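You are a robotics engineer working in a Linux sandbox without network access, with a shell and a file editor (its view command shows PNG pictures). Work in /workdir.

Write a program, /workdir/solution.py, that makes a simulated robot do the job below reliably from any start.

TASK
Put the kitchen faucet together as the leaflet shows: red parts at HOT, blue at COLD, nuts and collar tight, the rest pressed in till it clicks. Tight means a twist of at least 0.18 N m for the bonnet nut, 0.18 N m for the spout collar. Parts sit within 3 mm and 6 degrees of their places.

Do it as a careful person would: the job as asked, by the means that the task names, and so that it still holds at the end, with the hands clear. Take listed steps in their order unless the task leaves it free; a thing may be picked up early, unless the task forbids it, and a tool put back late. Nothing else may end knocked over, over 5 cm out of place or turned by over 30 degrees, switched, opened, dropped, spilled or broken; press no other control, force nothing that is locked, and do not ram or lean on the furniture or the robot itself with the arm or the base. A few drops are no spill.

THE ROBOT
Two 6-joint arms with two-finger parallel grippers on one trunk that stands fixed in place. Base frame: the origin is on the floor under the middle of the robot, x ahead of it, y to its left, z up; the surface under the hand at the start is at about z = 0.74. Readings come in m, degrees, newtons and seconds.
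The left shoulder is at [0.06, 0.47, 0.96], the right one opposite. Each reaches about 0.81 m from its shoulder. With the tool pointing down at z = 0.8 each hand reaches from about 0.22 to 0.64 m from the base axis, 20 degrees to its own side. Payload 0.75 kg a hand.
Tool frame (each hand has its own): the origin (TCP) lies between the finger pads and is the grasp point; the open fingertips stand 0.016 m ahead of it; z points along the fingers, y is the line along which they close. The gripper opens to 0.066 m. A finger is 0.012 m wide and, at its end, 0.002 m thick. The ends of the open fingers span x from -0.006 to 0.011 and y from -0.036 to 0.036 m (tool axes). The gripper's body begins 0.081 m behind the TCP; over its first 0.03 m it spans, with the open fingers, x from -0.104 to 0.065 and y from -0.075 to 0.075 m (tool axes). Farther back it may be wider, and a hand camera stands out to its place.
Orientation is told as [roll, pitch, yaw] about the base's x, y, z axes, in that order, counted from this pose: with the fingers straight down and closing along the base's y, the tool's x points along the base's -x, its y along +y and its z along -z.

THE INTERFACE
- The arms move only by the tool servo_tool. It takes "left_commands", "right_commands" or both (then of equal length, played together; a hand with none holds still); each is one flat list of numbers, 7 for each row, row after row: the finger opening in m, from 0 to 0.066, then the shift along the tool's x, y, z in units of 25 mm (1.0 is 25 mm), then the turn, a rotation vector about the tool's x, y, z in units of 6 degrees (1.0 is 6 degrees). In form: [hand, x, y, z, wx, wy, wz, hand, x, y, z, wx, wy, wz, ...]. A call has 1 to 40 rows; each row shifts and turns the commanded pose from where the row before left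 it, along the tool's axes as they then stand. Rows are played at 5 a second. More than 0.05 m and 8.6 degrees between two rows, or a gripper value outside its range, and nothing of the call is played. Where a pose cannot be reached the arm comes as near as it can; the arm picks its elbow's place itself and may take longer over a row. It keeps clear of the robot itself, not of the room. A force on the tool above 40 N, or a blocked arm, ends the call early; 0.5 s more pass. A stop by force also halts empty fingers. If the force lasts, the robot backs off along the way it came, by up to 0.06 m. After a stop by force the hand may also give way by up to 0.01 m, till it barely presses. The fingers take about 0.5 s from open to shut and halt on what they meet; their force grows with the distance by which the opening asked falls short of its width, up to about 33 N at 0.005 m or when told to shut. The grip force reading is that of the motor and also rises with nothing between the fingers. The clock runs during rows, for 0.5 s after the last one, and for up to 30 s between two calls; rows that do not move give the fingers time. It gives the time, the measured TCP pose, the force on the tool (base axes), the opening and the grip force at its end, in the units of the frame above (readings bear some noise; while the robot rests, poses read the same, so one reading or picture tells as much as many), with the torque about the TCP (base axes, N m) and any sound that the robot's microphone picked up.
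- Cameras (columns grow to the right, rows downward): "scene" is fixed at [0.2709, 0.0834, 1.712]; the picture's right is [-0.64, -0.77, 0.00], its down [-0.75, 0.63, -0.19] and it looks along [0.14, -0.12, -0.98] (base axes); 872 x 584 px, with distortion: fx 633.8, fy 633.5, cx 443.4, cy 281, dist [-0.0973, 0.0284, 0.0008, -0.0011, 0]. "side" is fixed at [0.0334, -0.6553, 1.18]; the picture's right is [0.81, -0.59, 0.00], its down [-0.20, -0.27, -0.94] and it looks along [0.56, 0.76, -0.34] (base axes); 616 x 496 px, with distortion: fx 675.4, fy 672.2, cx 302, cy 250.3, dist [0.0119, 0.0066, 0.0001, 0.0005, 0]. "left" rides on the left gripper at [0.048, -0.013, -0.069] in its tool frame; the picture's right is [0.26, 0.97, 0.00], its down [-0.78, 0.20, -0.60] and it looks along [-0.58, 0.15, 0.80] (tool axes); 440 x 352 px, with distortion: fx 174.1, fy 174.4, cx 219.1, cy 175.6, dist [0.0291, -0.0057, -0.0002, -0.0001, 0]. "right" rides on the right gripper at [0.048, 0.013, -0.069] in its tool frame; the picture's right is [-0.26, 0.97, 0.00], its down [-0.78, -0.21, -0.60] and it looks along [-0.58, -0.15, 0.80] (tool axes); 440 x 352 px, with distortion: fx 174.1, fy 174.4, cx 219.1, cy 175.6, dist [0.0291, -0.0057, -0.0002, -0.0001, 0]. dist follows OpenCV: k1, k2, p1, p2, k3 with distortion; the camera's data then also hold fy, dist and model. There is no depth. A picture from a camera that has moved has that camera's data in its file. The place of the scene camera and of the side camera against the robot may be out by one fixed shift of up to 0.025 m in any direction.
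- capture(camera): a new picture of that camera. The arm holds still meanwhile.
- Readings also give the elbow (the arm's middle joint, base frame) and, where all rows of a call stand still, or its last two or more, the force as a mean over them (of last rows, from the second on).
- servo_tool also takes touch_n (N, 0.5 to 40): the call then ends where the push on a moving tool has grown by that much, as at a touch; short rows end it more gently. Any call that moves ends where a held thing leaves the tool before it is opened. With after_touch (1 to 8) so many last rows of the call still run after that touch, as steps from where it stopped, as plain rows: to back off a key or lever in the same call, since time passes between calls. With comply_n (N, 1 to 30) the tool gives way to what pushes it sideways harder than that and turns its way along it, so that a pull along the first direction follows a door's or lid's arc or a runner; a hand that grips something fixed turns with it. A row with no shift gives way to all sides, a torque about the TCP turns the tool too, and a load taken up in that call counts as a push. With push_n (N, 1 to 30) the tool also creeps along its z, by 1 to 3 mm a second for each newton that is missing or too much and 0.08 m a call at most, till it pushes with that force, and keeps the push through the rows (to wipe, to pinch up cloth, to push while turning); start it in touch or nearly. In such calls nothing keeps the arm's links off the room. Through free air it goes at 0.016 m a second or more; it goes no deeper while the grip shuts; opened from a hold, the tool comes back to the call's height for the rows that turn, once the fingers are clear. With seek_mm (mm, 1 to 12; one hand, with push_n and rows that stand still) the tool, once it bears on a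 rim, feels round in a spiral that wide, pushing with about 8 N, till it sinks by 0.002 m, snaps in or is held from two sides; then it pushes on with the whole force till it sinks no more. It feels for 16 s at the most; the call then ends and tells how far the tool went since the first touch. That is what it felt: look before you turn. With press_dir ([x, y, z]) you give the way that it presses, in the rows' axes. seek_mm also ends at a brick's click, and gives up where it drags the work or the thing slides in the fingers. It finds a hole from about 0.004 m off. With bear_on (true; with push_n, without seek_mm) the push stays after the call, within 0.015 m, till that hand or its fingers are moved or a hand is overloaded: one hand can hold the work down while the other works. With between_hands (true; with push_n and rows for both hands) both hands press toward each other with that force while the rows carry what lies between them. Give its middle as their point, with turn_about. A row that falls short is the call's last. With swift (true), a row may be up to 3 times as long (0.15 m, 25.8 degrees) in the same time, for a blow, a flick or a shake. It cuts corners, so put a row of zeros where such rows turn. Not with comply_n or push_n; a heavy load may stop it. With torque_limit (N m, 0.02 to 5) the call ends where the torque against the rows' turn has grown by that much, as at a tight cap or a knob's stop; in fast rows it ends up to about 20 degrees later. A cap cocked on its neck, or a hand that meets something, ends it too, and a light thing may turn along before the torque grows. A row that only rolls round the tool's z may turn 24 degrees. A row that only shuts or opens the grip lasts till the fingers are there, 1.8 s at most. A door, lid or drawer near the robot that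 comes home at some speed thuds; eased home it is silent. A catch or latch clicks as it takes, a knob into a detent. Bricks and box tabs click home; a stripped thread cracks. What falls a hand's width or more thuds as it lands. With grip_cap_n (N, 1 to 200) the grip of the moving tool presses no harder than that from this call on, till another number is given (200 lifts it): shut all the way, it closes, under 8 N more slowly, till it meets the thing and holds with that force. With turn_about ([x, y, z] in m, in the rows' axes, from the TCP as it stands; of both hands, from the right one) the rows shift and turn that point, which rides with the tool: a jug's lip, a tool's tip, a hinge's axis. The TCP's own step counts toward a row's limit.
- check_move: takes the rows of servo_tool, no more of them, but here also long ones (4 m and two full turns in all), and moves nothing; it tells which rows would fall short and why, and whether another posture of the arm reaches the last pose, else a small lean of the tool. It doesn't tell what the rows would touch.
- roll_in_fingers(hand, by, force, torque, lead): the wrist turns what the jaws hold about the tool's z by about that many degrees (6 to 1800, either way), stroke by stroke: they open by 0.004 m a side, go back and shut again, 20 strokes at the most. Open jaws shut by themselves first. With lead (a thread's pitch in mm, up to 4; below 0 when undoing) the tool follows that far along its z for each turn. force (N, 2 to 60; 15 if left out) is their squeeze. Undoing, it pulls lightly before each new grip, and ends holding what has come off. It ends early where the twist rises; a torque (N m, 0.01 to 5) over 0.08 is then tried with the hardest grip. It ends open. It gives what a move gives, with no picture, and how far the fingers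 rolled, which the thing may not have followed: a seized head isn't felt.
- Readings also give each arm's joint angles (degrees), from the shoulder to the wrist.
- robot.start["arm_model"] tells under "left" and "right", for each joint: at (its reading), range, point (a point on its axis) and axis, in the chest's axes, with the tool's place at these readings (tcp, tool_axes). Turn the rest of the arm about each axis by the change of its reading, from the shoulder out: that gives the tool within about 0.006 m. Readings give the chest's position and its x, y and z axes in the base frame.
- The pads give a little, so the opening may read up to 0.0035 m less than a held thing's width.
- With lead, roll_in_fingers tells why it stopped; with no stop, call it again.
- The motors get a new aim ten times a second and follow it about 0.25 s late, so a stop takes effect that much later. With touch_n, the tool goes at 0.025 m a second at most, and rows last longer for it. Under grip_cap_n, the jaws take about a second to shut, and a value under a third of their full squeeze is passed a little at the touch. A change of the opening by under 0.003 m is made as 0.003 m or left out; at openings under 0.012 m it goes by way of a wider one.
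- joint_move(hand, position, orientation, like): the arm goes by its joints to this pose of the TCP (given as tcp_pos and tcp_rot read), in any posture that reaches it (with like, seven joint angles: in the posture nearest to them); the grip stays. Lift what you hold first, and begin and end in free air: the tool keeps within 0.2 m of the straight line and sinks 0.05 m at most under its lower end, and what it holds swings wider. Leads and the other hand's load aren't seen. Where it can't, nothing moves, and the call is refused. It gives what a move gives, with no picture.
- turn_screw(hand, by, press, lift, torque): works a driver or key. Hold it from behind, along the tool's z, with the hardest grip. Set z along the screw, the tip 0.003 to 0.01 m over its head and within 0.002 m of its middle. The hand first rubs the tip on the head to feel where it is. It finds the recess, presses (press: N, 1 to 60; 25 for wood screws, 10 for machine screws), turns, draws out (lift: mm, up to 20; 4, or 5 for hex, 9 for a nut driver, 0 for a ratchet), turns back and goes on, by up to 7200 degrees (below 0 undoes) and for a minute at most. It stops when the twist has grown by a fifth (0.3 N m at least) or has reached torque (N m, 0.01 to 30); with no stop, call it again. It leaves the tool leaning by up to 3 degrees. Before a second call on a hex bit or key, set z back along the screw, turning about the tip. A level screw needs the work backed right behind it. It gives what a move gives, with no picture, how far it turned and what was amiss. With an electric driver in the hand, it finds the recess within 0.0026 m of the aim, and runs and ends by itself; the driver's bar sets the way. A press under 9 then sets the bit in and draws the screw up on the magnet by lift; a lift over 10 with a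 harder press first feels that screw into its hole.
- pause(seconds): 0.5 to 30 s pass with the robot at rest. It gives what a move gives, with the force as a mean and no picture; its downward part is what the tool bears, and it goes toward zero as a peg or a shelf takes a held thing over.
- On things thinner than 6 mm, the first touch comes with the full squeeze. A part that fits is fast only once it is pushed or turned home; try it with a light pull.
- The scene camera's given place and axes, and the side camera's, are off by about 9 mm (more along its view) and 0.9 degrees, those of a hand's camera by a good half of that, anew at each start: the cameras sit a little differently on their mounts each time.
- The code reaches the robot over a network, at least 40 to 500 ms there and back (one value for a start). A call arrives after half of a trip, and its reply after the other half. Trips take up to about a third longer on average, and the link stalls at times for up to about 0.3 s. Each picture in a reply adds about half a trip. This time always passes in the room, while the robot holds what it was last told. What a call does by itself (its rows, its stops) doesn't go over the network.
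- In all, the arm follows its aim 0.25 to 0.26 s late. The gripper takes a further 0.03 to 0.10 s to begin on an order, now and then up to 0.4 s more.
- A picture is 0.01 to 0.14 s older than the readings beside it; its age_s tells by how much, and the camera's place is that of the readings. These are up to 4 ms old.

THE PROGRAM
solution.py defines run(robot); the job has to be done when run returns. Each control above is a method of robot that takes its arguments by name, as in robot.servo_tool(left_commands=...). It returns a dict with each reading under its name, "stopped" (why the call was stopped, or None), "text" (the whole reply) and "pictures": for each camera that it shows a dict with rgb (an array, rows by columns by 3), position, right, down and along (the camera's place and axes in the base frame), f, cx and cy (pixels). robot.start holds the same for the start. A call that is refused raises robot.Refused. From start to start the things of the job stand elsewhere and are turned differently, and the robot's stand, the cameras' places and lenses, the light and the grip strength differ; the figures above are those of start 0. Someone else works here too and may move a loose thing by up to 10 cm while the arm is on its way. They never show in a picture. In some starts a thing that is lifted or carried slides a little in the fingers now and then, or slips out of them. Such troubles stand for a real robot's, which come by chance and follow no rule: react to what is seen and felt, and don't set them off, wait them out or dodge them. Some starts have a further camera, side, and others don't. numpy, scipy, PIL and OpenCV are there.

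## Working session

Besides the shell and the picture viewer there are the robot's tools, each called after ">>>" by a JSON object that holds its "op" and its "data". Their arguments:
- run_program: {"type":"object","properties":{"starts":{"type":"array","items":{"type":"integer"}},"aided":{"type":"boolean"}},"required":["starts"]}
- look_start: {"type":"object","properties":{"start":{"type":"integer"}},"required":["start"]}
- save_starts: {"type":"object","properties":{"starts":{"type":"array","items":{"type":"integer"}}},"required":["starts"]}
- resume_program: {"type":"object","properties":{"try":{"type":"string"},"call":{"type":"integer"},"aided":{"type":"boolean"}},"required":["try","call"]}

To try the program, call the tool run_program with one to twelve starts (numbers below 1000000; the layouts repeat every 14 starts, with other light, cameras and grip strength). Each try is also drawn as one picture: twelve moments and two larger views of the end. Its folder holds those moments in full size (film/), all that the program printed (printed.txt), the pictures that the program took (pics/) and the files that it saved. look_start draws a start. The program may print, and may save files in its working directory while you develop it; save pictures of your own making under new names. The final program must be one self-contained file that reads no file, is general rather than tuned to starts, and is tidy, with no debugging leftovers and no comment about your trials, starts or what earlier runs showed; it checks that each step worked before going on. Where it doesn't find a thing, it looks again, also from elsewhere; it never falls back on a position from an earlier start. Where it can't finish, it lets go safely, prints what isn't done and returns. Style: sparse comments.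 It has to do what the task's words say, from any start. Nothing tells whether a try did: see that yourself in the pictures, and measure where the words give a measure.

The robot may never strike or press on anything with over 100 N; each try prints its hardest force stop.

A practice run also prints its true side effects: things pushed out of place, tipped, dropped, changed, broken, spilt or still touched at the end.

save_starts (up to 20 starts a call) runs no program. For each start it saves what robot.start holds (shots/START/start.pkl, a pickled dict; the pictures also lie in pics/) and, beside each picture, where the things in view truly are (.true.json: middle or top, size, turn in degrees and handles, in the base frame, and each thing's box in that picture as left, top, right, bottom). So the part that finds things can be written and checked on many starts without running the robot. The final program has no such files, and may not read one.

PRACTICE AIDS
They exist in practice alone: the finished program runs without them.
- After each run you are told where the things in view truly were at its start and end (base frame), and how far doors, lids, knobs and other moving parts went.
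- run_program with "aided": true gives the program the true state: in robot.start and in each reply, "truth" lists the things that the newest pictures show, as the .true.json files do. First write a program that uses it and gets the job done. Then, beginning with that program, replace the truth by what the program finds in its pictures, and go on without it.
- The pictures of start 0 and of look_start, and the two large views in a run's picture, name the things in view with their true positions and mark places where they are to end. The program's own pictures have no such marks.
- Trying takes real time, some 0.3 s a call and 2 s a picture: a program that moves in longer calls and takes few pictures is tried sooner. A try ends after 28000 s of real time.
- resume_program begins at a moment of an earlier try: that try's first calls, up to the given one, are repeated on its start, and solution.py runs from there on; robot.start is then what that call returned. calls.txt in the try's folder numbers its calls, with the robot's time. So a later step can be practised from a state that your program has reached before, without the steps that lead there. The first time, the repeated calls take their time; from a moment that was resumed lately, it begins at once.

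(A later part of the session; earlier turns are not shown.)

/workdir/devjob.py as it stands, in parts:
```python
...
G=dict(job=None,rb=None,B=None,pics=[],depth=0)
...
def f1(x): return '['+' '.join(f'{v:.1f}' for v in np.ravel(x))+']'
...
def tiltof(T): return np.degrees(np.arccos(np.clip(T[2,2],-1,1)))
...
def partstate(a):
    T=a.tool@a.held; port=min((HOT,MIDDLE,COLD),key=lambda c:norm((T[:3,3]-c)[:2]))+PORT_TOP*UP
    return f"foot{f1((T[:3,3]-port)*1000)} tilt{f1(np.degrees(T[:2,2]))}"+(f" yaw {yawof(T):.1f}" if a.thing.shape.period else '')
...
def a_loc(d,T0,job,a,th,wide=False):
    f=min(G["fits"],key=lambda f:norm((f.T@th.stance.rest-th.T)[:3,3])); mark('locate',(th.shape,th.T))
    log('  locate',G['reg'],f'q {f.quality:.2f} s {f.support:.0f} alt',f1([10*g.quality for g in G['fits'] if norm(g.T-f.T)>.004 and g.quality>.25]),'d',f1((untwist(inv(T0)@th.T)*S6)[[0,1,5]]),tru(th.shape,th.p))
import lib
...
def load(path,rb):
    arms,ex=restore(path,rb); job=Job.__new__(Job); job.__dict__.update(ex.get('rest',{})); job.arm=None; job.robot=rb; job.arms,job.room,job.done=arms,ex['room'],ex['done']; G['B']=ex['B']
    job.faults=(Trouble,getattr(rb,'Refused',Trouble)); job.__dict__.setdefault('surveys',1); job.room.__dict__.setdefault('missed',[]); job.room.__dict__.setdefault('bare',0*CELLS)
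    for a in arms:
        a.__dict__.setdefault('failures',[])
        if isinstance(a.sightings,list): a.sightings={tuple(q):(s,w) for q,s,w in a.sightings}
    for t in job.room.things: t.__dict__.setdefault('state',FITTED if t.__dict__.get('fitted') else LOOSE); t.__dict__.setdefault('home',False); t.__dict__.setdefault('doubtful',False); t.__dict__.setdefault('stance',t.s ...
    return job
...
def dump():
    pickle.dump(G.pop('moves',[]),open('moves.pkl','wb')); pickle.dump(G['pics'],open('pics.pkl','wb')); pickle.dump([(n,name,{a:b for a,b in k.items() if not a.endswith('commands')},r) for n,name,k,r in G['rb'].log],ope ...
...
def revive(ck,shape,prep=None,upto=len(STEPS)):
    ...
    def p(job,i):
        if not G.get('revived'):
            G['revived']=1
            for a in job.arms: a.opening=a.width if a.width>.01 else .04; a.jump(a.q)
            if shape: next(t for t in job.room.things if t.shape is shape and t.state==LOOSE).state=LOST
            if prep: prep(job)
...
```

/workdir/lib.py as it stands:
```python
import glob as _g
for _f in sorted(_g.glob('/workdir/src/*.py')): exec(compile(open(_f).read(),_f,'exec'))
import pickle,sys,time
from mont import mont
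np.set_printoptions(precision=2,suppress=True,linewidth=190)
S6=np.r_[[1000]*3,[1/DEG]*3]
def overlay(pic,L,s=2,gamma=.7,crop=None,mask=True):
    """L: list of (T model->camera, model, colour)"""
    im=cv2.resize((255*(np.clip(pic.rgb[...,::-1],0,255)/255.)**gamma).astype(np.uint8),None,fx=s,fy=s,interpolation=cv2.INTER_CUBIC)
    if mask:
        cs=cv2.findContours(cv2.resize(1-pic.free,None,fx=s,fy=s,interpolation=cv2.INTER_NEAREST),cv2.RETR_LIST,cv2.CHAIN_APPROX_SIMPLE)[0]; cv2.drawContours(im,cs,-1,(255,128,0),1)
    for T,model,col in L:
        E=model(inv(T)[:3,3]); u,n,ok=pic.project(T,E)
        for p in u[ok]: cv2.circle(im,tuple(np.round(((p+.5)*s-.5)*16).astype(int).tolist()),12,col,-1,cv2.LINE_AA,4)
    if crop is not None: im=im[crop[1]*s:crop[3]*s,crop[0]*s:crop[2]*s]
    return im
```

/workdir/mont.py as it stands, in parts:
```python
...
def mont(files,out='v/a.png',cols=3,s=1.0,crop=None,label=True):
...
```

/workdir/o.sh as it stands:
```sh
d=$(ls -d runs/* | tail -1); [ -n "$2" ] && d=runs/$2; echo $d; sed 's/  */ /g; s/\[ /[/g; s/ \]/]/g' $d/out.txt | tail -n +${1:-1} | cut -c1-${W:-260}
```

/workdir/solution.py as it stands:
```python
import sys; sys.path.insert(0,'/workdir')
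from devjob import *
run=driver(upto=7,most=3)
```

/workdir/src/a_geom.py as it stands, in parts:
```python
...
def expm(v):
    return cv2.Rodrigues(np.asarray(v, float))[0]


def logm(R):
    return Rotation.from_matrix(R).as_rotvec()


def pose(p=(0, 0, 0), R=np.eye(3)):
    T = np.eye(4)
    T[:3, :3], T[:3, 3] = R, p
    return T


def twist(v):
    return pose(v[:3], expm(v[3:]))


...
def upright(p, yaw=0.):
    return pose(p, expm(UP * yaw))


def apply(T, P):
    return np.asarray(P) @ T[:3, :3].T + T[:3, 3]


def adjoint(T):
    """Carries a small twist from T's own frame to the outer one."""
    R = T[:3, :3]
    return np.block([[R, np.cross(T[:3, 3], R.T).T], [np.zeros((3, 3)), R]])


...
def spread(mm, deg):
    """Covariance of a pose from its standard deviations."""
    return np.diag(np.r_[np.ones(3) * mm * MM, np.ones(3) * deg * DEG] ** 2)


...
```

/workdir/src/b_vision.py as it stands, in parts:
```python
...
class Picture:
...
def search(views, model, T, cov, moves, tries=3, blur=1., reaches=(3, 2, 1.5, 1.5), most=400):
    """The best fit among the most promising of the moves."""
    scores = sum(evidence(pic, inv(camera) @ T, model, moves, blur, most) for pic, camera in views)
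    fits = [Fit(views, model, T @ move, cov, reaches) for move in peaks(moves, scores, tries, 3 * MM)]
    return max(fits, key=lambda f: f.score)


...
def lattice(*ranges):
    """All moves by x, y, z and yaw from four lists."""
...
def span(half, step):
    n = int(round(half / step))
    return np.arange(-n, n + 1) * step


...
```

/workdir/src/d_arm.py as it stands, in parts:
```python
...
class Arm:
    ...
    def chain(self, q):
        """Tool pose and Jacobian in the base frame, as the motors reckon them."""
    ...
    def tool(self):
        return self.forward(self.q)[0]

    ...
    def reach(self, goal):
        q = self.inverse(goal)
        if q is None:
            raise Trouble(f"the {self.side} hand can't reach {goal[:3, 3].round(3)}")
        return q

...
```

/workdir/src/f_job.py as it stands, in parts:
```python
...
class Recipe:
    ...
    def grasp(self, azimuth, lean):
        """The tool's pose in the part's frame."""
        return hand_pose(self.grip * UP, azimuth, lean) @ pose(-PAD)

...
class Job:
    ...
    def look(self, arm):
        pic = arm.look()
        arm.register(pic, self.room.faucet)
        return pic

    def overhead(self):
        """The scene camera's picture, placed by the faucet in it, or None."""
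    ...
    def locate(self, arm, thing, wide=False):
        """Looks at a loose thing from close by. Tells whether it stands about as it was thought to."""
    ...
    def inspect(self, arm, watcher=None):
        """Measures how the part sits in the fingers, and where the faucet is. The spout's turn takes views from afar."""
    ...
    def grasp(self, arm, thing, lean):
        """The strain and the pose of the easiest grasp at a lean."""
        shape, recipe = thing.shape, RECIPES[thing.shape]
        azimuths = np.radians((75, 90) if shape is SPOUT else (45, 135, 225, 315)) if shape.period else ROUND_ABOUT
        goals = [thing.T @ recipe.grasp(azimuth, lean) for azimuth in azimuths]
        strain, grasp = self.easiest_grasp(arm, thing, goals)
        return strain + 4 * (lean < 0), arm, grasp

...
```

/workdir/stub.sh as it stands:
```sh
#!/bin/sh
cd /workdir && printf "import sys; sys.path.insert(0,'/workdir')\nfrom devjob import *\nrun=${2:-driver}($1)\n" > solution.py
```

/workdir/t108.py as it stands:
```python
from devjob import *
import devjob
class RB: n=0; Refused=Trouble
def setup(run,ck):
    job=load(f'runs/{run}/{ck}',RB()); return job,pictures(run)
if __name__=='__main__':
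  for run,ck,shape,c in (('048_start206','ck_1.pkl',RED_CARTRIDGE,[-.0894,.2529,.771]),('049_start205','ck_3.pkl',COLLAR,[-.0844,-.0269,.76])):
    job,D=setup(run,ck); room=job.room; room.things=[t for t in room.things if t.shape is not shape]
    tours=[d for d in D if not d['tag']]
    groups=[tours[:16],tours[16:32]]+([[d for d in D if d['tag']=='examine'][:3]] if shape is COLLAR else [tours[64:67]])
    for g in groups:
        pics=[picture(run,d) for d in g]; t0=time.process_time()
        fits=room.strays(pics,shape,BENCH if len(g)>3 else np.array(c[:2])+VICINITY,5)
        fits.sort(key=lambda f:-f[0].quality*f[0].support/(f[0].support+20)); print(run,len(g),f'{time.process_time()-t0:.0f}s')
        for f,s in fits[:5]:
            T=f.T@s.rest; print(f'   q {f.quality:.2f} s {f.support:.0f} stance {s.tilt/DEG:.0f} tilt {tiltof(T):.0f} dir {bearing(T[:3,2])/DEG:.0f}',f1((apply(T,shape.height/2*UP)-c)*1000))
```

```bash
cd /workdir; W=230 sh o.sh 1 057_start303 | grep -v "way \|TRUTH" | sed -n '/pick right spout \[/,$p' | head -50; W=200 sh o.sh 1 057_start305 | grep "STEP\|TROUBLE\|EXAMINE\|GAVE" | head -30
```

```text
737 t1310 pick right spout [37.2 -188.6 742.2] az 95 lean 45 strain 3.2
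740 t1323 locate reg[0.4 0.3 0.3] q 0.72 s 91 alt [] d [0.3 -0.3 -0.1] | true-est [0.6 0.1 -0.2] yaw 5 tilt 1
742 t1326 locate reg[0.1 0.2 -0.1] q 0.71 s 68 alt [] d [0.3 -0.7 0.4] | true-est [0.2 0.8 -0.2] yaw 5 tilt 1
744 t1328 locate reg[-0.1 -0.1 0.2] q 0.74 s 60 alt [] d [0.3 -0.2 -1.3] | true-est [-0.1 1.0 -0.1] yaw 5 tilt 1
748 t1336 grip r F[-1.4 -0.7 2.3] Mz -0.10 w 17.2 32.0 
752 t1342 inspect reg[0.2 -0.1 -0.2] q 0.73 s 66 d [-2.1 -0.0 -2.4 -0.0 -0.0 0.0] w 17.2 foot[36.3 -90.6 -33.3] tilt[-0.3 0.4] yaw 4.3 | true-est [1.7 2.4 -1.7] yaw 5 tilt 0
757 t1349 inspect reg[-0.1 0.1 0.2] q 0.52 s 283 d [2.2 0.0 3.0 0.7 -0.3 -0.1] w 17.2 foot[-0.3 -1.4 26.0] tilt[0.0 0.3] yaw -0.3 | true-est [3.3 1.6 0.0] yaw 1 tilt 1
765 t1357 inspect reg[-0.3 0.1 -0.0] q 0.54 s 297 d [-0.1 -0.1 0.4 -0.3 0.2 -0.3] w 17.2 foot[0.4 -0.2 19.4] tilt[-0.4 0.3] yaw 0.5 | true-est [1.6 0.4 -0.4] yaw 1 tilt 0
766 t1361 push 0 r F[2.3 1.7 1.6] Mz 0.02 w 17.2 foot[0.5 -0.0 11.3] tilt[-0.1 0.0] yaw -0.1 
767 t1364 push 0 r F[0.5 1.2 1.0] Mz 0.05 w 17.2 foot[1.1 0.3 -22.1] tilt[-0.0 0.0] yaw -0.1 
770 t1364 inspect reg[-0.2 0.1 -0.1] q 0.54 s 245 d [0.3 -0.1 0.8 -0.4 -0.4 -0.4] w 17.2 foot[1.1 1.2 -22.7] tilt[-0.0 -0.4] yaw 0.4 | true-est [1.9 -0.9 0.7] yaw 0 tilt 0
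777 t1370 inspect reg[-0.0 0.0 -0.0] q 0.52 s 234 d [0.9 0.1 0.7 0.2 -0.2 -0.0] w 17.2 foot[0.5 0.5 -24.3] tilt[-0.2 -0.8] yaw 0.0 | true-est [2.5 -1.3 1.3] yaw 0 tilt 1
778 t1374 push 4 r F[-6.8 -5.6 2.8] Mz -0.04 w 17.2 foot[-0.2 -1.7 -24.8] tilt[0.5 0.2] yaw -0.3 
779 t1375 push 8 r F[2.3 1.9 6.7] Mz -0.02 w 17.2 foot[-0.5 -2.1 -26.5] tilt[0.3 0.3] yaw -0.0 
780 t1376 push 12 r F[2.7 3.7 10.6] Mz -0.10 w 17.2 foot[-0.3 -1.5 -26.8] tilt[0.2 0.1] yaw 0.2 
781 t1378 push 16 r F[-2.7 -0.8 14.7] Mz -0.18 w 17.2 foot[-0.6 -1.6 -26.9] tilt[0.4 0.1] yaw 0.1 
782 t1379 push 20 r F[8.1 8.1 18.4] Mz -0.09 w 17.2 foot[-0.5 -1.6 -27.0] tilt[0.3 0.1] yaw 0.2 
783 t1380 push 24 r F[6.0 6.0 21.1] Mz -0.24 w 17.2 foot[-0.3 -1.5 -26.9] tilt[0.2 0.0] yaw 0.3 
784 t1381 push 28 r F[16.8 13.5 25.0] Mz 0.19 w 17.4 foot[-1.1 -1.3 -28.8] tilt[0.5 -0.0] yaw 0.1 snap
785 t1384 push 0 r F[4.8 3.4 2.7] Mz 0.08 w 17.2 foot[-1.2 -1.1 -28.7] tilt[0.5 -0.0] yaw 0.0 
788 t1388 CHECK spout reg[0.0 0.1 -0.0] rise -0.9 q 0.73 yaw 0.6 | true-est [2.0 0.2 0.0] yaw -1 tilt 0
FINAL spout bushing | true-est [0.5 0.2 0.0] yaw 63 tilt 0
FINAL red cartridge | true-est [0.4 0.6 0.0] yaw -16 tilt 0
FINAL blue cartridge | true-est [0.7 -0.2 0.0] yaw 270 tilt 0
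FINAL spout collar | true-est [0.5 0.2 0.3] yaw 8 tilt 0
FINAL bonnet nut | true-est [0.4 -0.4 0.0] yaw 21 tilt 0
FINAL bonnet nut | true-est [0.7 -0.2 0.0] yaw 229 tilt 0
FINAL spout | true-est [2.0 0.2 0.0] yaw -1 tilt 0
FINAL cross handle | true-est [-167.4 -172.6 -109.7] yaw -28 tilt 0
FINAL cross handle | true-est [-167.4 30.6 -109.7] yaw -28 tilt 0
FINAL red button | true-est [6.2 151.6 -124.3] yaw -2 tilt 0
FINAL blue button | true-est [-165.5 125.6 -137.3] yaw 0 tilt 0
793 t1397 END done 7 cpu 127
39 t83 STEP 0 spout bushing cpu 25
69 t162 STEP 1 red cartridge cpu 47
105 t216 STEP 2 blue cartridge cpu 52
155 t298 STEP 3 spout collar cpu 60
353 t634 STEP 4 bonnet nut cpu 70
481 t857 STEP 5 bonnet nut cpu 77
626 t1113 TROUBLE bonnet nut: stopped in row 4 (right hand): the force on the tool passed its limit at 44 N (the readings are from after the stop); the commanded pose is now the measured one
653 t1163 STEP 6 spout cpu 87
```

```bash
cd /workdir && cat runs/056_start303/pics/809_right.json | head -c 900; echo; W=200 sh o.sh 1 057_start305 | grep -v "way " | grep -B14 -A8 "TROUBLE" | cut -c1-200
cat > t121.py <<'E'
from t108 import *
import glob
src='runs/056_start303'; job=load('runs/057_start303/ck_6.pkl',RB()); L,R=job.arms; room=job.room
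def data(name):
    f=f'{src}/pics/{name}'; j=json.load(open(f+'.json')); j=j.get('camera',j); j['rgb']=np.array(Image.open(f+'.png').convert('RGB')); return j
Q={}
class Fake:
    n=0; time=0; truth=None
    def capture(s,camera): return {'pictures':{camera:Q[camera]}}
job.robot=L.robot=R.robot=Fake()
def put(arm,name,w):
    d=data(name); Q[arm.side]=d; goal=Picture(d).T@inv(arm.mount); q=arm.q.copy()
    for _ in range(60):
        T,J=arm.chain(q); e=np.r_[goal[:3,3]-T[:3,3],logm(goal[:3,:3]@T[:3,:3].T)]; st=solve(J.T@J+1e-5*np.eye(6),J.T@e); q=q+st/max(1,abs(st).max()/.2)
    arm.q=q; arm.width=w
th=next(t for t in room.things if t.shape is SPOUT)
for t in room.things:
    if t.shape is BLUE_BUTTON: t.T=upright([-.166,.02,TABLE])
R.q=R.reach(th.T@RECIPES[SPOUT].grasp(90*DEG,45*DEG))
for n in (795,798,800): put(R,f'{n}_right',.045); job.locate(R,th)
R.thing,R.held,th.state=th,inv(R.tool)@th.T,HELD; R.held[1,3]-=apply(R.held,.085*UP)[1]; R.gripped=R.held; H0=R.held
def rep(n): T=R.tool@R.held; print(n,'swivel',f1(logm(R.held[:3,:3]@H0[:3,:3].T)/DEG),'grip',f1((apply(R.held,.085*UP)-apply(H0,.085*UP))*1000),'lean',round(180-tiltof(R.tool),1),partstate(R),f"q {G['last_fit'].quality:.2f}",np.degrees(R.q).round())
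if __name__=='__main__':
  put(R,'806_right',.0172); job.inspect(R); rep(806); ims=[]
  for n in (809,817,825):
    put(R,f'{n}_right',.0172); put(L,f'{n+1}_left',.066); Q['scene']=data(f'{n+2}_scene'); job.inspect(R,L); rep(n); T=R.tool@R.held
    for p in (R.look(),L.look(),job.overhead()):
        if p: im=overlay(p,[(inv(p.T)@T,BARE_SPOUT,(0,255,0)),(inv(p.T),room.faucet,(0,255,255))],1,mask=False); ims.append(im if im.shape[1]==440 else im[150:502,200:640])
        else: ims.append(np.zeros((352,440,3),np.uint8))
  mont(ims,cols=3)
E
python t121.py
```

```text
{"position": [0.5039, -0.0941, 0.9816], "right": [-0.9647, 0.1913, 0.1809], "down": [0.2063, 0.1227, 0.9707], "along": [0.1635, 0.9738, -0.1578], "f": 174.1, "cx": 219.1, "cy": 175.6, "fy": 174.4, "dist": [0.0291, -0.0057, -0.0002, -0.0001, 0], "model": "radial", "age_s": 0.046}
509 t905 strokes right 20.0 [89. -11.]
520 t923 stroke 10 11 10 9 12 r F[-6.0 -7.5 2.8] Mz 0.12 w 37.1
529 t938 stroke 9 8 11 10 12 r F[-7.2 -9.0 2.4] Mz 0.12 w 37.4
537 t954 stroke 11 8 6 8 10 r F[-3.0 -3.8 1.2] Mz 0.10 w 36.7
545 t969 stroke 7 10 7 12 9 r F[-8.6 -7.5 2.0] Mz 0.09 w 34.7
553 t984 stroke 8 11 8 12 16 r F[-7.8 -8.8 -0.1] Mz 0.16 w 36.0
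561 t998 stroke 9 8 5 4 12 r F[-8.1 -9.1 0.9] Mz 0.12 w 37.4
569 t1014 stroke 12 10 5 11 10 r F[-7.5 -8.1 -0.1] Mz 0.10 w 37.4
578 t1030 stroke 12 10 11 7 10 r F[-6.5 -7.3 0.0] Mz 0.10 w 34.7
588 t1046 stroke 7 7 12 7 10 r F[-8.3 -7.9 0.4] Mz 0.10 w 34.7
598 t1064 stroke 7 0 7 10 12 r F[-5.7 -6.4 1.1] Mz 0.12 w 34.7
608 t1081 stroke 11 12 9 12 12 r F[-6.4 -7.5 0.1] Mz 0.12 w 34.7
618 t1099 stroke 6 50 14 8 10 r F[-11.2 -9.1 2.5] Mz 0.10 w 35.4
625 t1112 STOP stopped in row 4 (right hand): the force on the tool passed its limit at 44 N (the readings are from after the 
626 t1113 TROUBLE bonnet nut: stopped in row 4 (right hand): the force on the tool passed its limit at 44 N (the readings are from after the stop); the commanded pose is now the measured one
628 t1117 stroke 28 23 r F[-4.8 -5.8 6.8] Mz 0.23 w 30.3
628 t1117 strokes right 28.0 [59. -21.]
637 t1135 stroke 44 22 38 42 r F[-1.4 -3.3 3.4] Mz 0.42 w 37.4
644 t1148 stroke 50 21 45 24 r F[-9.6 -9.7 3.4] Mz 0.24 w 36.7
651 t1161 stroke 33 30 51 r F[-6.5 -7.5 0.6] Mz 0.51 w 34.7
653 t1163 CHECK bonnet nut reg[-0.6 -0.2 0.3] rise -0.1 q 0.63 yaw -0.0 | true-est [0.5 -0.3 0.0] yaw -21 tilt 0
653 t1163 STEP 6 spout cpu 87
653 t1163 pick right cross handle [-102.4 -77.9 740.2] az -30 lean 20 strain 1.4
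806 swivel [-0.1 0.2 0.1] grip [4.9 -0.1 2.6] lean 44.5 foot[35.4 -90.0 -42.3] tilt[-0.7 0.7] yaw 5.7 q 0.47 [  15.   40.   72.   49.   67. -101.]
809 swivel [6.8 -0.8 5.9] grip [6.5 -0.2 5.4] lean 44.3 foot[7.8 -5.8 26.6] tilt[-1.2 0.1] yaw -9.7 q 0.32 [ 35.  46.  48.  40.  63. -66.]
817 swivel [14.3 -0.1 14.0] grip [6.1 -0.4 8.1] lean 45.1 foot[-4.2 2.8 11.3] tilt[0.5 0.0] yaw -18.2 q 0.26 [ 35.  47.  49.  43.  63. -69.]
825 swivel [9.1 0.3 8.7] grip [5.3 -0.1 5.1] lean 62.6 foot[-0.0 31.1 9.3] tilt[-2.0 -16.8] yaw -16.4 q 0.29 [ 33.  41.  71.  73.  47. -97.]
```

View /workdir/v/a.png

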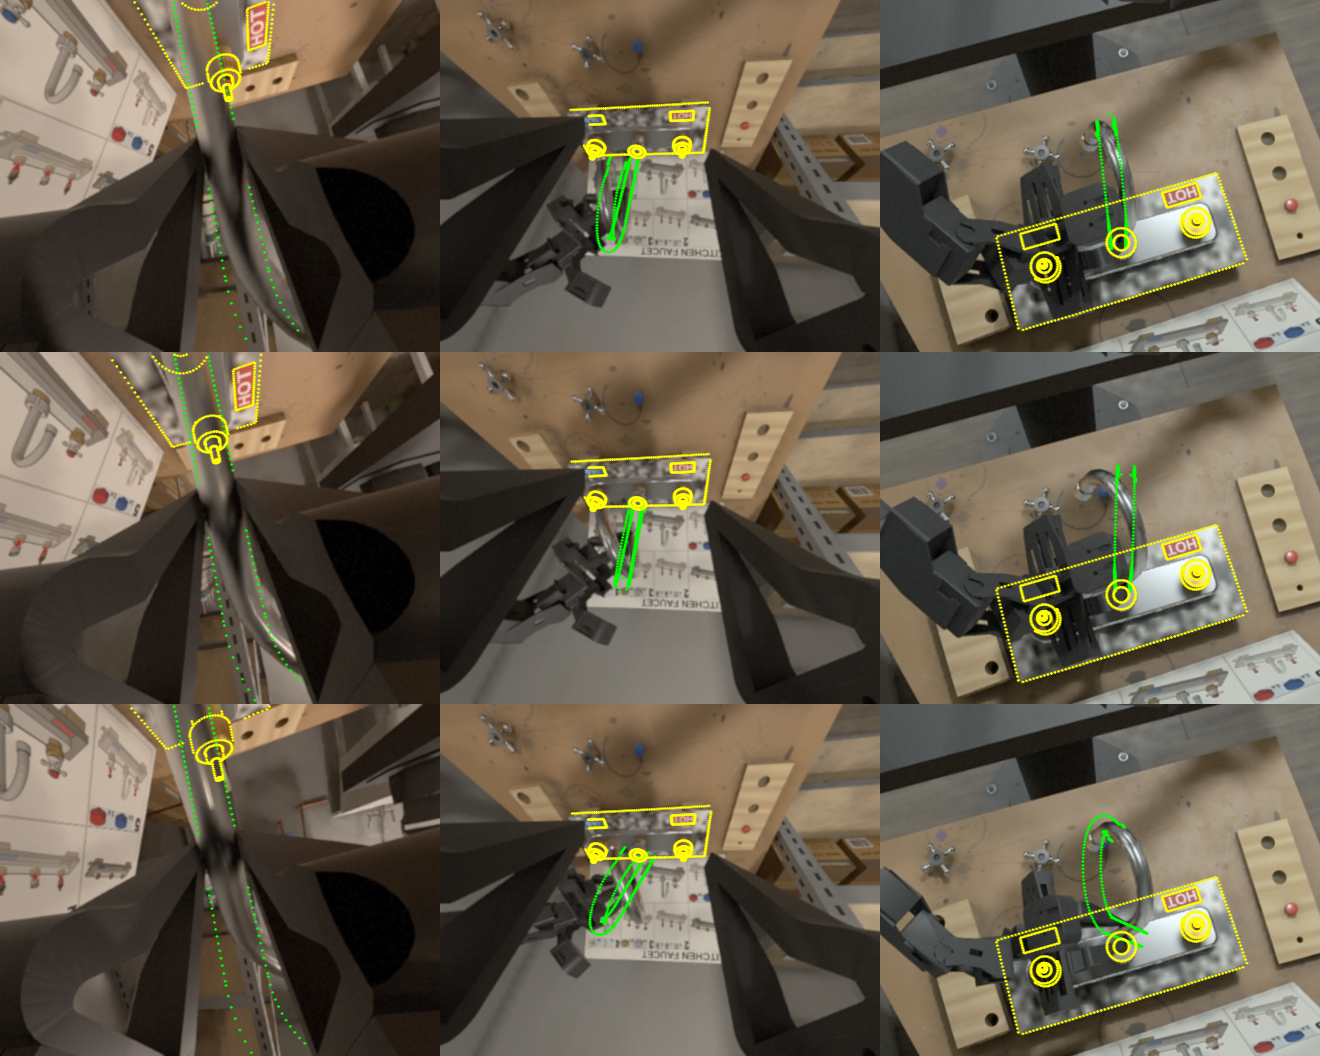

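```bash
cd /workdir && cat > t122.py <<'E'
from t121 import *
ims=[]
pads=inv(H0)@pose(PAD,expm([np.pi/2,0,0]))
put(R,'806_right',.0172); job.inspect(R); rep(806)
for n in (809,817,825):
    put(R,f'{n}_right',.0172); put(L,f'{n+1}_left',.066); Q['scene']=data(f'{n+2}_scene')
    pic=R.look(); far=[p for p in (job.look(L),job.overhead()) if p]; views=[(pic,R.eye)]+[(p,inv(R.tool)@p.T) for p in far]
    t0=time.process_time()
    sw=pads@lattice(span(.006,.003),span(.006,.003),[0],span(48*DEG,2*DEG))@inv(pads); moves=(sw[:,None]@lattice([0],[0],[0],span(12*DEG,3*DEG))).reshape(-1,4,4)
    cov=adjoint(pads)@spread([2,2,.5],[1,1,3])@adjoint(pads).T+spread(.01,[.01,.01,3])
    f=search(views,BARE_SPOUT,H0,cov,moves,8,1.5,(4,3,2,1.5,1.5),150); R.held=f.T; rep(n); T=R.tool@R.held; print(time.process_time()-t0)
    for p in [pic]+far:
        im=overlay(p,[(inv(p.T)@T,BARE_SPOUT,(0,255,0))],1,mask=False); ims.append(im if im.shape[1]==440 else im[150:502,200:640])
mont(ims,cols=3)
E
python t122.py
```

```text
806 swivel [-0.1 0.2 0.1] grip [4.9 -0.1 2.6] lean 44.5 foot[35.4 -90.0 -42.3] tilt[-0.7 0.7] yaw 5.7 q 0.47 [  15.   40.   72.   49.   67. -101.]
809 swivel [5.3 2.4 3.9] grip [-1.6 0.0 5.7] lean 44.4 foot[8.0 -4.2 31.9] tilt[-1.4 3.2] yaw -7.2 q 0.51 [ 35.  46.  48.  40.  63. -66.]
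0.6435559299999998
817 swivel [-9.1 11.9 -8.4] grip [-1.1 -0.0 6.2] lean 45.1 foot[-3.1 -10.6 19.1] tilt[-0.4 11.8] yaw 14.2 q 0.52 [ 35.  47.  49.  43.  63. -69.]
0.64075098
825 swivel [6.1 -24.7 9.4] grip [4.7 -0.2 4.8] lean 62.6 foot[2.4 -38.3 27.8] tilt[-3.4 -38.4] yaw -14.3 q 0.53 [ 33.  41.  71.  73.  47. -97.]
0.6497722499999998
```

View /workdir/v/a.png

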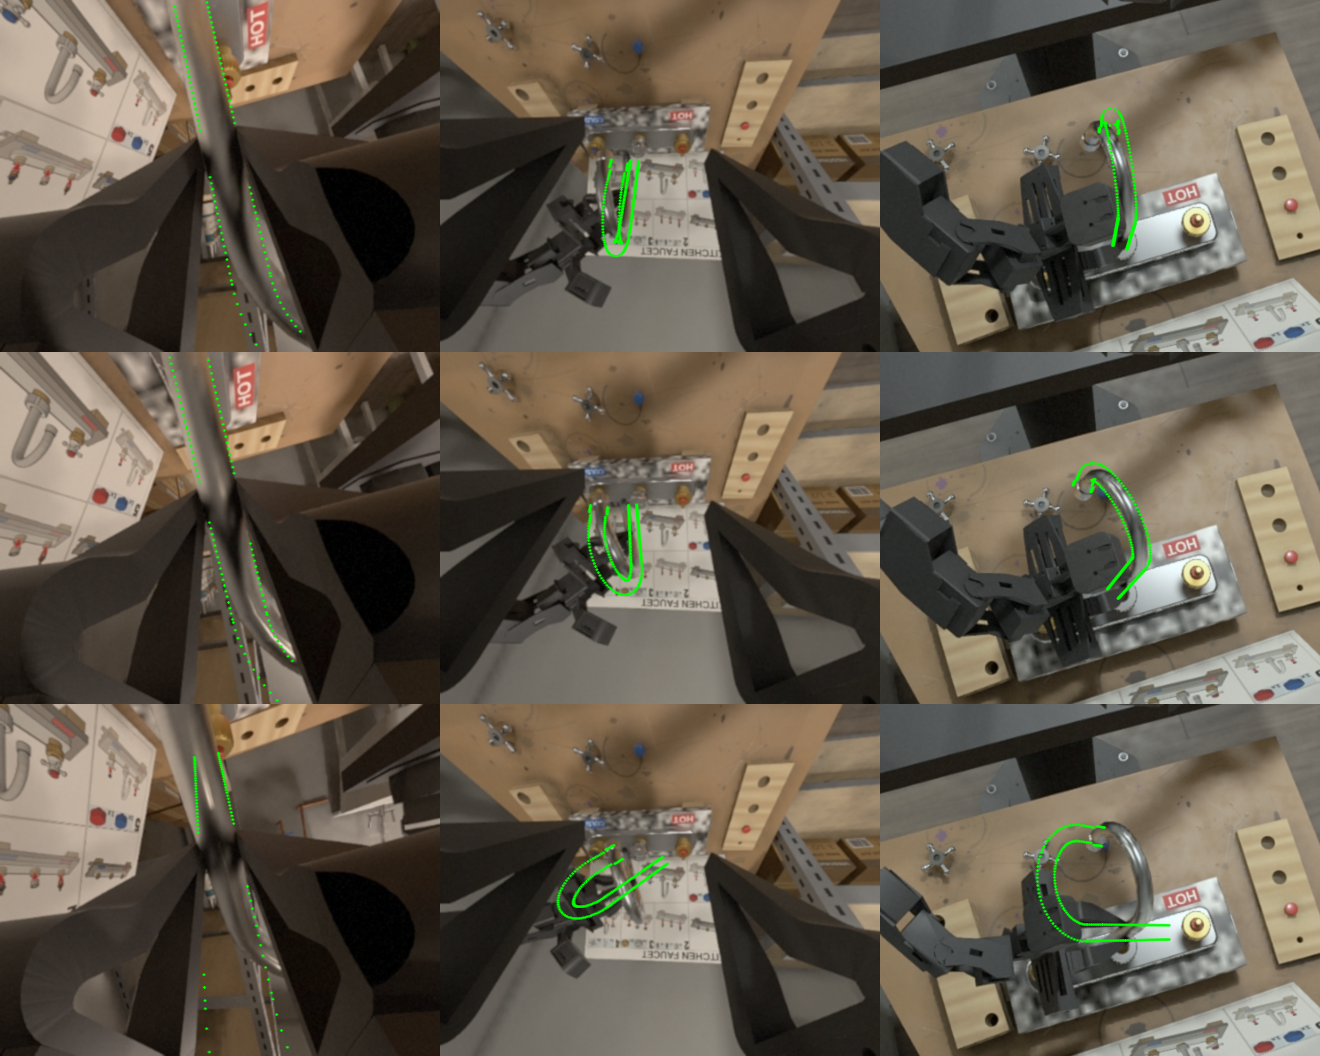

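```bash
cd /workdir && cat > t122.py <<'E'
from t121 import *
ims=[]; rnd=np.random.default_rng(0)
pads=inv(H0)@pose(PAD,expm([np.pi/2,0,0]))
def wide(views,H):
    sw=pads@lattice(span(.008,.004),span(.008,.004),[0],np.arange(-9,46,3)*DEG*SG)@inv(pads); moves=(sw[:,None]@lattice([0],[0],[0],span(32*DEG,4*DEG))).reshape(-1,4,4)
    cov=adjoint(pads)@spread([2,2,.5],[1,1,3])@adjoint(pads).T+spread(.01,[.01,.01,3])
    f=search(views,BARE_SPOUT,H,cov,moves,12,1.5,(4,3,2,1.5,1.5),200)
    for k in range(3):
        g=pose(.085*UP); J=np.array([twist(v) for v in rnd.normal(0,1,(1500,6))*[.0007,.002,.003,2*DEG,.7*DEG,3*DEG]])
        f2=search(views,BARE_SPOUT,f.T,cov,g@J@inv(g),4,1.,(3,2,1.5,1.5),300); f=max(f,f2,key=lambda f:f.score)
    return f
SG=float(sys.argv[1])
for n in (809,817,825):
    put(R,f'{n}_right',.0172); put(L,f'{n+1}_left',.066); Q['scene']=data(f'{n+2}_scene')
    pic=R.look(); far=[p for p in (job.look(L),job.overhead()) if p]; views=[(pic,R.eye)]+[(p,inv(R.tool)@p.T) for p in far]
    f=wide(views,H0); R.held=f.T; T=R.tool@R.held
    print(n,f'q {f.quality:.2f} s {f.support:.0f}','axis in tool',f1(R.held[:3,2]),'swivel',f1(np.degrees(np.arctan2(R.held[0,2],-R.held[2,2]))),'pad in spout',f1(apply(inv(R.held),PAD)*1000),partstate(R))
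    for p in [pic]+far:
        im=overlay(p,[(inv(p.T)@T,BARE_SPOUT,(0,255,0))],1,mask=False); ims.append(im if im.shape[1]==440 else im[150:502,200:640])
mont(ims,cols=3)
E
python t122.py -1;  python t122.py 1
```

```text
809 q 0.36 s 195 axis in tool [-0.8 0.0 -0.6] swivel [-50.1] pad in spout [-1.4 -9.4 87.5] foot[8.9 -3.2 32.5] tilt[-1.9 5.8] yaw 11.0
817 q 0.35 s 191 axis in tool [-0.8 0.0 -0.6] swivel [-55.0] pad in spout [-2.5 -5.8 89.4] foot[-1.2 -6.8 17.5] tilt[-1.1 9.9] yaw 23.4
825 q 0.40 s 212 axis in tool [-1.0 0.0 -0.2] swivel [-75.6] pad in spout [-0.4 -5.0 102.6] foot[-2.2 -13.6 -3.1] tilt[0.0 12.9] yaw -0.6
809 q 0.36 s 195 axis in tool [-0.8 0.0 -0.6] swivel [-50.1] pad in spout [-1.4 -9.4 87.5] foot[8.9 -3.2 32.5] tilt[-1.9 5.8] yaw 11.0
817 q 0.35 s 191 axis in tool [-0.8 0.0 -0.6] swivel [-55.0] pad in spout [-2.5 -5.8 89.4] foot[-1.2 -6.8 17.5] tilt[-1.1 9.9] yaw 23.4
825 q 0.37 s 169 axis in tool [-0.2 0.0 -1.0] swivel [-14.1] pad in spout [3.7 7.8 90.2] foot[3.3 -35.3 31.7] tilt[-3.8 -42.8] yaw 21.1
```

```bash
cd /workdir && python - <<'E'
import glob,re,numpy as np
for f in sorted(glob.glob('runs/0[345][0-9]_start*/out.txt')):
    if f<'runs/038': continue
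    cur=None
    for l in open(f):
        m=re.search(r' pick (\w+) ([a-z ]+) \[',l)
        if m: cur=m[2]; k=0
        m=re.search(r'inspect(-SLID)? .* d \[([^\]]*)\] w ([\d.]+).*true-est \[([^\]]*)\].*tilt (\d+)',l)
        if m:
            k+=1; d=np.array(m[2].split(),float); e=np.array(m[4].split(),float)
            if (np.linalg.norm(d[:3])>(5 if cur=='spout' else 3) or abs(d[3:]).max()>4) : print(f[5:17],l.split()[0],cur,k,'SLID'*bool(m[1]),d,'w',m[3],'err',e,'tilt',m[5])
E
```

```text
038_start78/ 695 spout 1 SLID [6.7 0.3 6.6 0.4 6.7 0.2] w 17.3 err [ 1.1 15.3 -3.3] tilt 8
039_start79/ 978 blue button 2 SLID [-1.8 -0.3  3.3  0.1  0.  -0.1] w 17.1 err [-1.2 -1.8  3.3] tilt 0
039_start83/ 680 spout 2  [ 0.3 -0.1  1.   6.2 -0.1  5.9] w 17.0 err [ 3.4  0.8 -0.4] tilt 1
039_start83/ 802 cross handle 1 SLID [-4.   0.1  2.8 -0.2 -8.9 -1.3] w 25.7 err [-2.7 -2.  -4. ] tilt 7
039_start83/ 912 blue button 1 SLID [ 4.2  0.1  4.1 -0.   0.1 -0. ] w 17.0 err [-1.  -5.8  3. ] tilt 180
039_start87/ 145 blue cartridge 2 SLID [ 1.2 -0.3  3.3  0.1  1.4 -0.2] w 14.3 err [ 0.3 -0.1 -0.1] tilt 1
039_start87/ 807 cross handle 1 SLID [-2.5 -0.  -0.3  0.3 -4.3  1.3] w 25.7 err [ 0.6 -0.4 -4.8] tilt 6
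039_start88/ 808 cross handle 1 SLID [-1.7  0.1  1.7 -0.1 -6.3 -0.4] w 25.8 err [-3.2 -2.2 -1. ] tilt 4
039_start89/ 681 cross handle 1 SLID [-4.6 -0.2  2.6  0.3 -5.8  0.6] w 26.2 err [-3.8 -2.6 -2. ] tilt 4
039_start91/ 732 cross handle 2 SLID [ 0.2  0.  -1.8 -1.  -4.2 -1.7] w 29.5 err [-0.7  0.9 -1. ] tilt 0
039_start92/ 178 spout collar 3 SLID [ 2.2  0.  -2.4  0.2  3.2 -0.1] w 39.6 err [ 1.2  1.6 -2. ] tilt 1
039_start93/ 779 cross handle 2 SLID [ 0.9  0.2 -1.7 -0.4 -7.  -1.9] w 25.8 err [ 0.7  0.4 -6. ] tilt 6
039_start94/ 740 spout 7 SLID [ 3.3 -0.   3.8 -0.3  0.2 -0.1] w 17.0 err [2.7 1.  2.5] tilt 0
039_start94/ 830 cross handle 3 SLID [-1.3 -0.1  1.1  0.1 -4.9  0. ] w 25.5 err [ 1.   0.3 -4.6] tilt 5
039_start95/ 728 spout 6 SLID [-0.3 -0.  -0.3  8.8  4.8  8.6] w 17.2 err [ 4.4 10.4  0.2] tilt 6
039_start95/ 799 cross handle 2 SLID [-2.1  0.1  2.3  0.1 -4.7 -0.1] w 25.6 err [-0.6  1.8 -3.1] tilt 4
039_start95/ 865 red button 3 SLID [ 2.1 -0.2 -3.7  0.   0.   0. ] w 17.2 err [ 2.7 -1.7 -2.6] tilt 1
039_start96/ 807 cross handle 1 SLID [-3.6 -0.1  0.4 -0.1 -2.3 -0.2] w 27.0 err [-0.5  3.8 -1.4] tilt 0
039_start96/ 856 cross handle 2 SLID [-4.3 -0.3  6.2 -0.2 -6.3  0.3] w 25.7 err [-4.  -4.3  1.1] tilt 2
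039_start96/ 879 cross handle 4 SLID [ 2.2  0.  -2.6 -0.2 -7.4 -1.6] w 25.0 err [-1.1 -1.8 -4.5] tilt 7
042_start93/ 707 cross handle 2 SLID [-0.6 -0.   1.   0.3 -6.3  1.6] w 25.8 err [-0.7 -0.1 -5.3] tilt 7
042_start93/ 939 cross handle 2 SLID [ 5.9  0.2  1.3 -0.3 -0.8 -0.6] w 21.1 err [ 1.7 -1.5 -2.2] tilt 3
043_start100 940 spout 6  [ 0.7 -0.1  0.5 -4.5 -0.1 -5.3] w 17.1 err [ 0.8 -0.5  0.8] tilt 1
043_start100 989 cross handle 1 SLID [ -3.1   0.    6.    0.1 -18.9   0.4] w 26.1 err [-5.  -9.3 -9.6] tilt 15
043_start100 1094 cross handle 5 SLID [  1.4  -0.1   5.5   0.  -10.   -0.3] w 21.0 err [-2.3 -2.8 -3.5] tilt 5
043_start100 1107 cross handle 8 SLID [0.5 0.  0.6 0.1 4.3 0.4] w 21.0 err [ 0.8  1.  -2.9] tilt 4
043_start100 1173 blue button 2 SLID [ 0.5 -0.1  5.4  0.  -0.1 -0. ] w 17.1 err [ 0.3 -0.4  1.3] tilt 0
043_start102 477 bonnet nut 1  [ 2.7 -0.1 -1.5  0.1 -0.1 -0. ] w 34.5 err [ 0.7 -0.7 -2. ] tilt 0
043_start102 745 cross handle 2 SLID [-2.1  0.2  3.3  0.  -9.5  0.6] w 25.5 err [-3.1  3.2 -4.7] tilt 9
043_start103 629 cross handle 1 SLID [ -0.3  -0.    0.5   0.1 -12.4   0.4] w 25.7 err [-3.1 -2.  -8.2] tilt 12
043_start103 770 cross handle 4 SLID [-0.9  0.1  1.8  0.2 -6.4  0.5] w 26.5 err [-1.7  2.1 -3. ] tilt 5
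043_start106 153 blue cartridge 1 SLID [-1.6  0.3 -1.3  0.1 -4.9 -0.2] w 14.4 err [-0.7 -2.  -1.4] tilt 2
043_start107 83 red cartridge 2 SLID [  1.2  -0.2  -0.3  -0.5 -18.3  -0. ] w 14.6 err [-6.6  7.  -3. ] tilt 2
043_start107 162 red cartridge 14 SLID [-0.9 -0.1 -0.5 -0.2 17.  -0. ] w 14.6 err [ 5.  -7.4 -5.6] tilt 19
043_start107 848 blue button 1 SLID [ 1.3 -0.  -3.4  0.   0.   0. ] w 17.3 err [ 1.8 -1.4 -3.1] tilt 0
043_start108 702 spout 1  [-3.3  0.2 -4.   0.1 -0.7 -0.1] w 17.3 err [ 5.9  0.6 -3. ] tilt 2
043_start97/ 605 cross handle 1 SLID [ 0.6  0.1  0.1 -0.1 -5.7 -0.7] w 25.7 err [-0.9 -1.4 -3.3] tilt 5
043_start97/ 664 spout 1  [-4.1  0.  -3.1 -0.  -0.2 -0.1] w 17.2 err [ 1.7  1.8 -2.7] tilt 0
043_start97/ 766 cross handle 5 SLID [-0.1 -0.   1.1  0.1 -6.2 -0.1] w 26.3 err [-0.3  1.3 -3.4] tilt 5
043_start97/ 795 cross handle 1 SLID [-3.6 -0.1  4.2  0.  -7.6  0.5] w 25.7 err [-4.3 -4.   0.5] tilt 3
043_start99/ 799 cross handle 1 SLID [ -3.4  -0.    4.3   0.1 -10.    0.7] w 26.1 err [-5.7 -6.1 -2.3] tilt 6
044_start109 640 cross handle 1 SLID [ -2.2  -0.2   2.3  -0.3 -14.4  -0.8] w 25.5 err [-4.7  3.1 -8. ] tilt 13
044_start109 763 cross handle 1 SLID [ -1.4   0.1   0.9   0.  -16.7   0.1] w 25.1 err [ 3.6  8.2 -7.6] tilt 13
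044_start109 765 cross handle 2 SLID [ 3.  -0.   4.7  0.1 -6.1 -1.2] w 21.1 err [-2.7  3.   1.7] tilt 1
044_start109 795 cross handle 2 SLID [  0.4  -0.   -0.6  -0.  -14.3  -0. ] w 25.5 err [-2.2  2.6 -9.4] tilt 13
044_start109 846 cross handle 1 SLID [ -0.4  -0.2   2.1  -0.1 -16.7   0.1] w 25.5 err [-5.5 -5.1 -8.5] tilt 15
044_start109 848 cross handle 2 SLID [ 2.5  0.1 -3.4 -0.   4.4 -0.8] w 25.5 err [ 2.6  1.9 -2.8] tilt 2
044_start110 786 cross handle 1 SLID [-3.9 -0.1  0.7  0.1 -3.2  0.3] w 27.9 err [-2.9  6.1 -1. ] tilt 0
044_start110 788 cross handle 2 SLID [ 1.6 -0.  -1.  -0.1 -8.  -0.2] w 26.3 err [-2.   1.8 -3.8] tilt 7
044_start113 125 blue cartridge 2 SLID [  2.8  -0.   -1.2   0.  -20.5  -0. ] w 14.3 err [-4.1  9.  -4.1] tilt 1
044_start113 128 blue cartridge 3 SLID [-2.1  0.1  0.4 -0.1 16.6  0. ] w 14.3 err [ 4.6 -7.8 -6.2] tilt 21
044_start114 51 spout bushing 1 SLID [-1.4 -0.2  2.9 -0.1  1.   0.1] w 25.9 err [-0.4 -1.1  1.2] tilt 0
044_start114 739 cross handle 1 SLID [ -4.8  -0.1   3.4  -0.1 -12.3  -0.1] w 25.6 err [-4.8 -2.9 -6.1] tilt 9
044_start114 801 spout 2  [-0.1 -0.1  1.4  7.3  0.3  7.2] w 17.3 err [ 3.9  2.5 -0.3] tilt 1
044_start114 809 spout 3  [-0.   0.2 -1.6 -4.2  0.2 -4.3] w 17.3 err [ 0.3  0.9 -2.4] tilt 1
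044_start114 833 spout 7  [ 0.3  0.   0.2 -6.9 -0.1 -6.9] w 17.3 err [ 2.1  0.2 -1.7] tilt 0
044_start114 837 spout 8  [ 0.4  0.2 -0.   7.9 -0.9  8. ] w 17.3 err [ 1.4 -1.7 -2. ] tilt 0
044_start114 872 cross handle 1 SLID [ -2.4   0.3  -0.7  -0.1 -14.1  -0.1] w 25.2 err [  2.2   2.3 -12. ] tilt 16
044_start114 908 cross handle 1 SLID [ -1.7  -0.1   3.4  -0.1 -15.3   0.2] w 25.2 err [-1.2 -7.8 -7.1] tilt 12
044_start115 57 spout bushing 2 SLID [-1.2 -0.3  3.5  0.   1.5  0. ] w 26.0 err [-0.3 -0.6  1.3] tilt 1
044_start116 54 spout bushing 2 SLID [-1.6 -0.1  3.9  0.1  1.6  0. ] w 25.1 err [-1.3 -1.8  2.3] tilt 3
044_start116 827 cross handle 5 SLID [-1.3  0.1  1.9  0.2 -6.6  0.6] w 25.7 err [-1.8 -2.8 -1.7] tilt 4
044_start116 864 red button 2 SLID [-1.9  0.2  5.2 -0.   0.   0.1] w 17.3 err [-1.3  1.8  3.7] tilt 0
044_start117 88 red cartridge 2 SLID [ 1.   0.1  3.2  0.1  0.6 -0.1] w 14.5 err [ 0.6 -0.3 -0.6] tilt 0
044_start117 117 blue cartridge 1 SLID [-2.9 -0.  21.4  0.   3.5 -0. ] w 6.9 err [-0.3 -0.3  1.9] tilt 3
044_start119 50 spout bushing 1 SLID [-1.6 -0.2  3.2 -0.1  0.2  0. ] w 25.9 err [-0.9 -1.6  2. ] tilt 0
044_start120 740 cross handle 4 SLID [ 1.7 -0.2  0.1  0.8 -4.4  1.8] w 27.0 err [ 0.9 -0.9 -4.8] tilt 6
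044_start120 834 blue button 1 SLID [ 2.2  0.1 -2.7 -0.  -0.2  0. ] w 17.3 err [ 0.9 -0.9 -1.3] tilt 1
046_start201 52 spout bushing 2 SLID [ 0.5 -0.   5.8 -0.   3.6 -0. ] w 24.8 err [ 0.3  0.6 -0.1] tilt 3
046_start201 652 spout 4  [ 3.3 -0.1  4.6 -0.3 -0.5 -0.6] w 17.1 err [ 1.8 -0.4  0.5] tilt 0
046_start201 728 cross handle 4 SLID [  0.4  -0.1  -0.3   0.1 -10.7   0.2] w 26.2 err [-2.3  3.3 -5.4] tilt 7
046_start204 140 blue cartridge 2 SLID [1.6 0.1 2.7 0.1 1.1 0.1] w 14.5 err [ 0.7 -1.2 -1.6] tilt 1
046_start204 663 cross handle 1 SLID [  0.2  -0.1  -0.7  -0.5 -11.8  -0.8] w 25.3 err [ -2.1   0.3 -10.8] tilt 16
046_start204 665 cross handle 2 SLID [-1.6  0.2  1.6 -0.1 -5.2 -0.2] w 25.3 err [-1.8  1.2 -2.3] tilt 5
046_start204 764 cross handle 1 SLID [  2.8  -0.   -5.1  -0.1 -15.3  -0.1] w 25.3 err [ -3.3  -1.7 -11.5] tilt 13
046_start204 804 cross handle 2 SLID [ -1.3  -0.    2.1   0.2 -15.2   0.5] w 25.0 err [-4.2 -4.5 -8.7] tilt 13
046_start205 827 cross handle 1 SLID [-2.5 -0.3  4.9 -0.1 -4.4  0.5] w 26.4 err [-2.  -5.2  4.7] tilt 0
046_start205 835 cross handle 3 SLID [ 2.6  0.3 -3.2 -0.2 -1.2 -2.1] w 25.4 err [ 0.7 -0.2 -1.5] tilt 2
046_start206 52 spout bushing 2 SLID [ 1.9  0.1  5.7  0.   5.  -0. ] w 24.8 err [ 2.3  1.6 -1.9] tilt 3
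046_start206 691 spout 2  [ 1.1 -0.1  1.1  4.7 -0.4  4.2] w 17.2 err [ 2.6  0.  -0.1] tilt 0
051_start205 282 spout collar 1 SLID [ 1.1  0.   6.6 -0.  -2.   0. ] w 37.3 err [-2.  -2.3  2. ] tilt 1
052_start206 161 red cartridge 1 SLID [ 0.9  0.2 -3.  -0.1 -8.   0. ] w 14.5 err [-1.4  4.6 -0.6] tilt 1
052_start206 168 red cartridge 3 SLID [-1.1  0.1  2.6  0.3 10.4  0. ] w 14.5 err [ 3.3 -3.1 -2.6] tilt 9
053_start220 485 blue cartridge 3 SLID [  0.5  -0.1  23.    0.1 -14.4   0. ] w 6.9 err [-5.4 10.2  6.8] tilt 1
053_start220 533 spout collar 1 SLID [ 3.4  0.  -4.5  0.   0.1  0. ] w 37.5 err [ 2.4 -0.4 -2.4] tilt 1
053_start220 977 cross handle 1 SLID [-0.9 -0.2  3.6 -0.  -5.8  0.1] w 26.7 err [-5.2  1.3  2.8] tilt 1
053_start220 1002 cross handle 1 SLID [-0.9  0.3 -0.4 -0.  -4.9 -0.4] w 26.1 err [-0.6  0.1 -3.7] tilt 5
053_start222 488 blue cartridge 3 SLID [  3.7  -0.1  10.9  -0.2 -16.6  -0. ] w 7.0 err [-3.7  6.2 -4. ] tilt 2
053_start222 526 blue cartridge 4 SLID [ 8.4 -0.1  9.3  0.1  0.  -0.1] w 6.9 err [ 0.1 -0.9  0.3] tilt 0
053_start222 612 cross handle 1 SLID [-4.7  0.1 -0.1  0.2 -1.9  0.7] w 25.3 err [-0.1 -0.  -4.1] tilt 3
057_start303 50 spout bushing 1 SLID [-0.1  0.   4.8 -0.   1.4  0. ] w 25.0 err [1.  0.8 0.9] tilt 1
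057_start303 152 blue cartridge 2 SLID [ 0.7 -0.  -1.8  0.4 -6.7 -0.2] w 14.6 err [-2.   1.  -2.6] tilt 1
057_start305 116 blue cartridge 1 SLID [ 6.7 -0.1 20.  -0.   1.2  0. ] w 7.5 err [-0.3 -0.   1.6] tilt 1
057_start305 667 cross handle 2 SLID [-2.  -0.2  2.3 -0.5 -4.6 -1.7] w 27.2 err [-1.3 -2.2 -1.4] tilt 3
057_start305 715 spout 1  [13.2  0.2 12.7  0.   0.1 -0.1] w 17.0 err [0.7 1.8 1.2] tilt 1
```

```bash
cd /workdir && python - <<'E'
from t121 import *
pickle.dump(H0,open('H303.pkl','wb')); print(f1(apply(inv(H0),PAD)*1000))
E
cat >> devjob.py <<'E'
def held_spout(job):
    a=job.arms[1]; th=next(t for t in job.room.things if t.shape is SPOUT); a.opening=0
    a.thing,th.state=th,HELD; a.held=a.gripped=pickle.load(open('/workdir/H303.pkl','rb'))
    next(t for t in job.room.things if t.shape is BLUE_BUTTON).T=upright([-.167,.021,TABLE])
    job.inspect(a); G['rb'].pause(seconds=10); job.inspect(a)
E
sed -i 's/for a in job.arms: a.opening=a.width if a.width>.01 else .04; a.jump(a.q)/for a in job.arms: a.opening=0 if prep is held_spout and a.side=="right" else a.width if a.width>.01 else .04; a.jump(a.q)/' devjob.py
./stub.sh "'/workdir/runs/057_start303/ck_6.pkl',None,held_spout,7" revive; grep -ln "overhead\|scenes" t*.py
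```

```text
[0.0 0.4 85.8]
t121.py
t122.py
```

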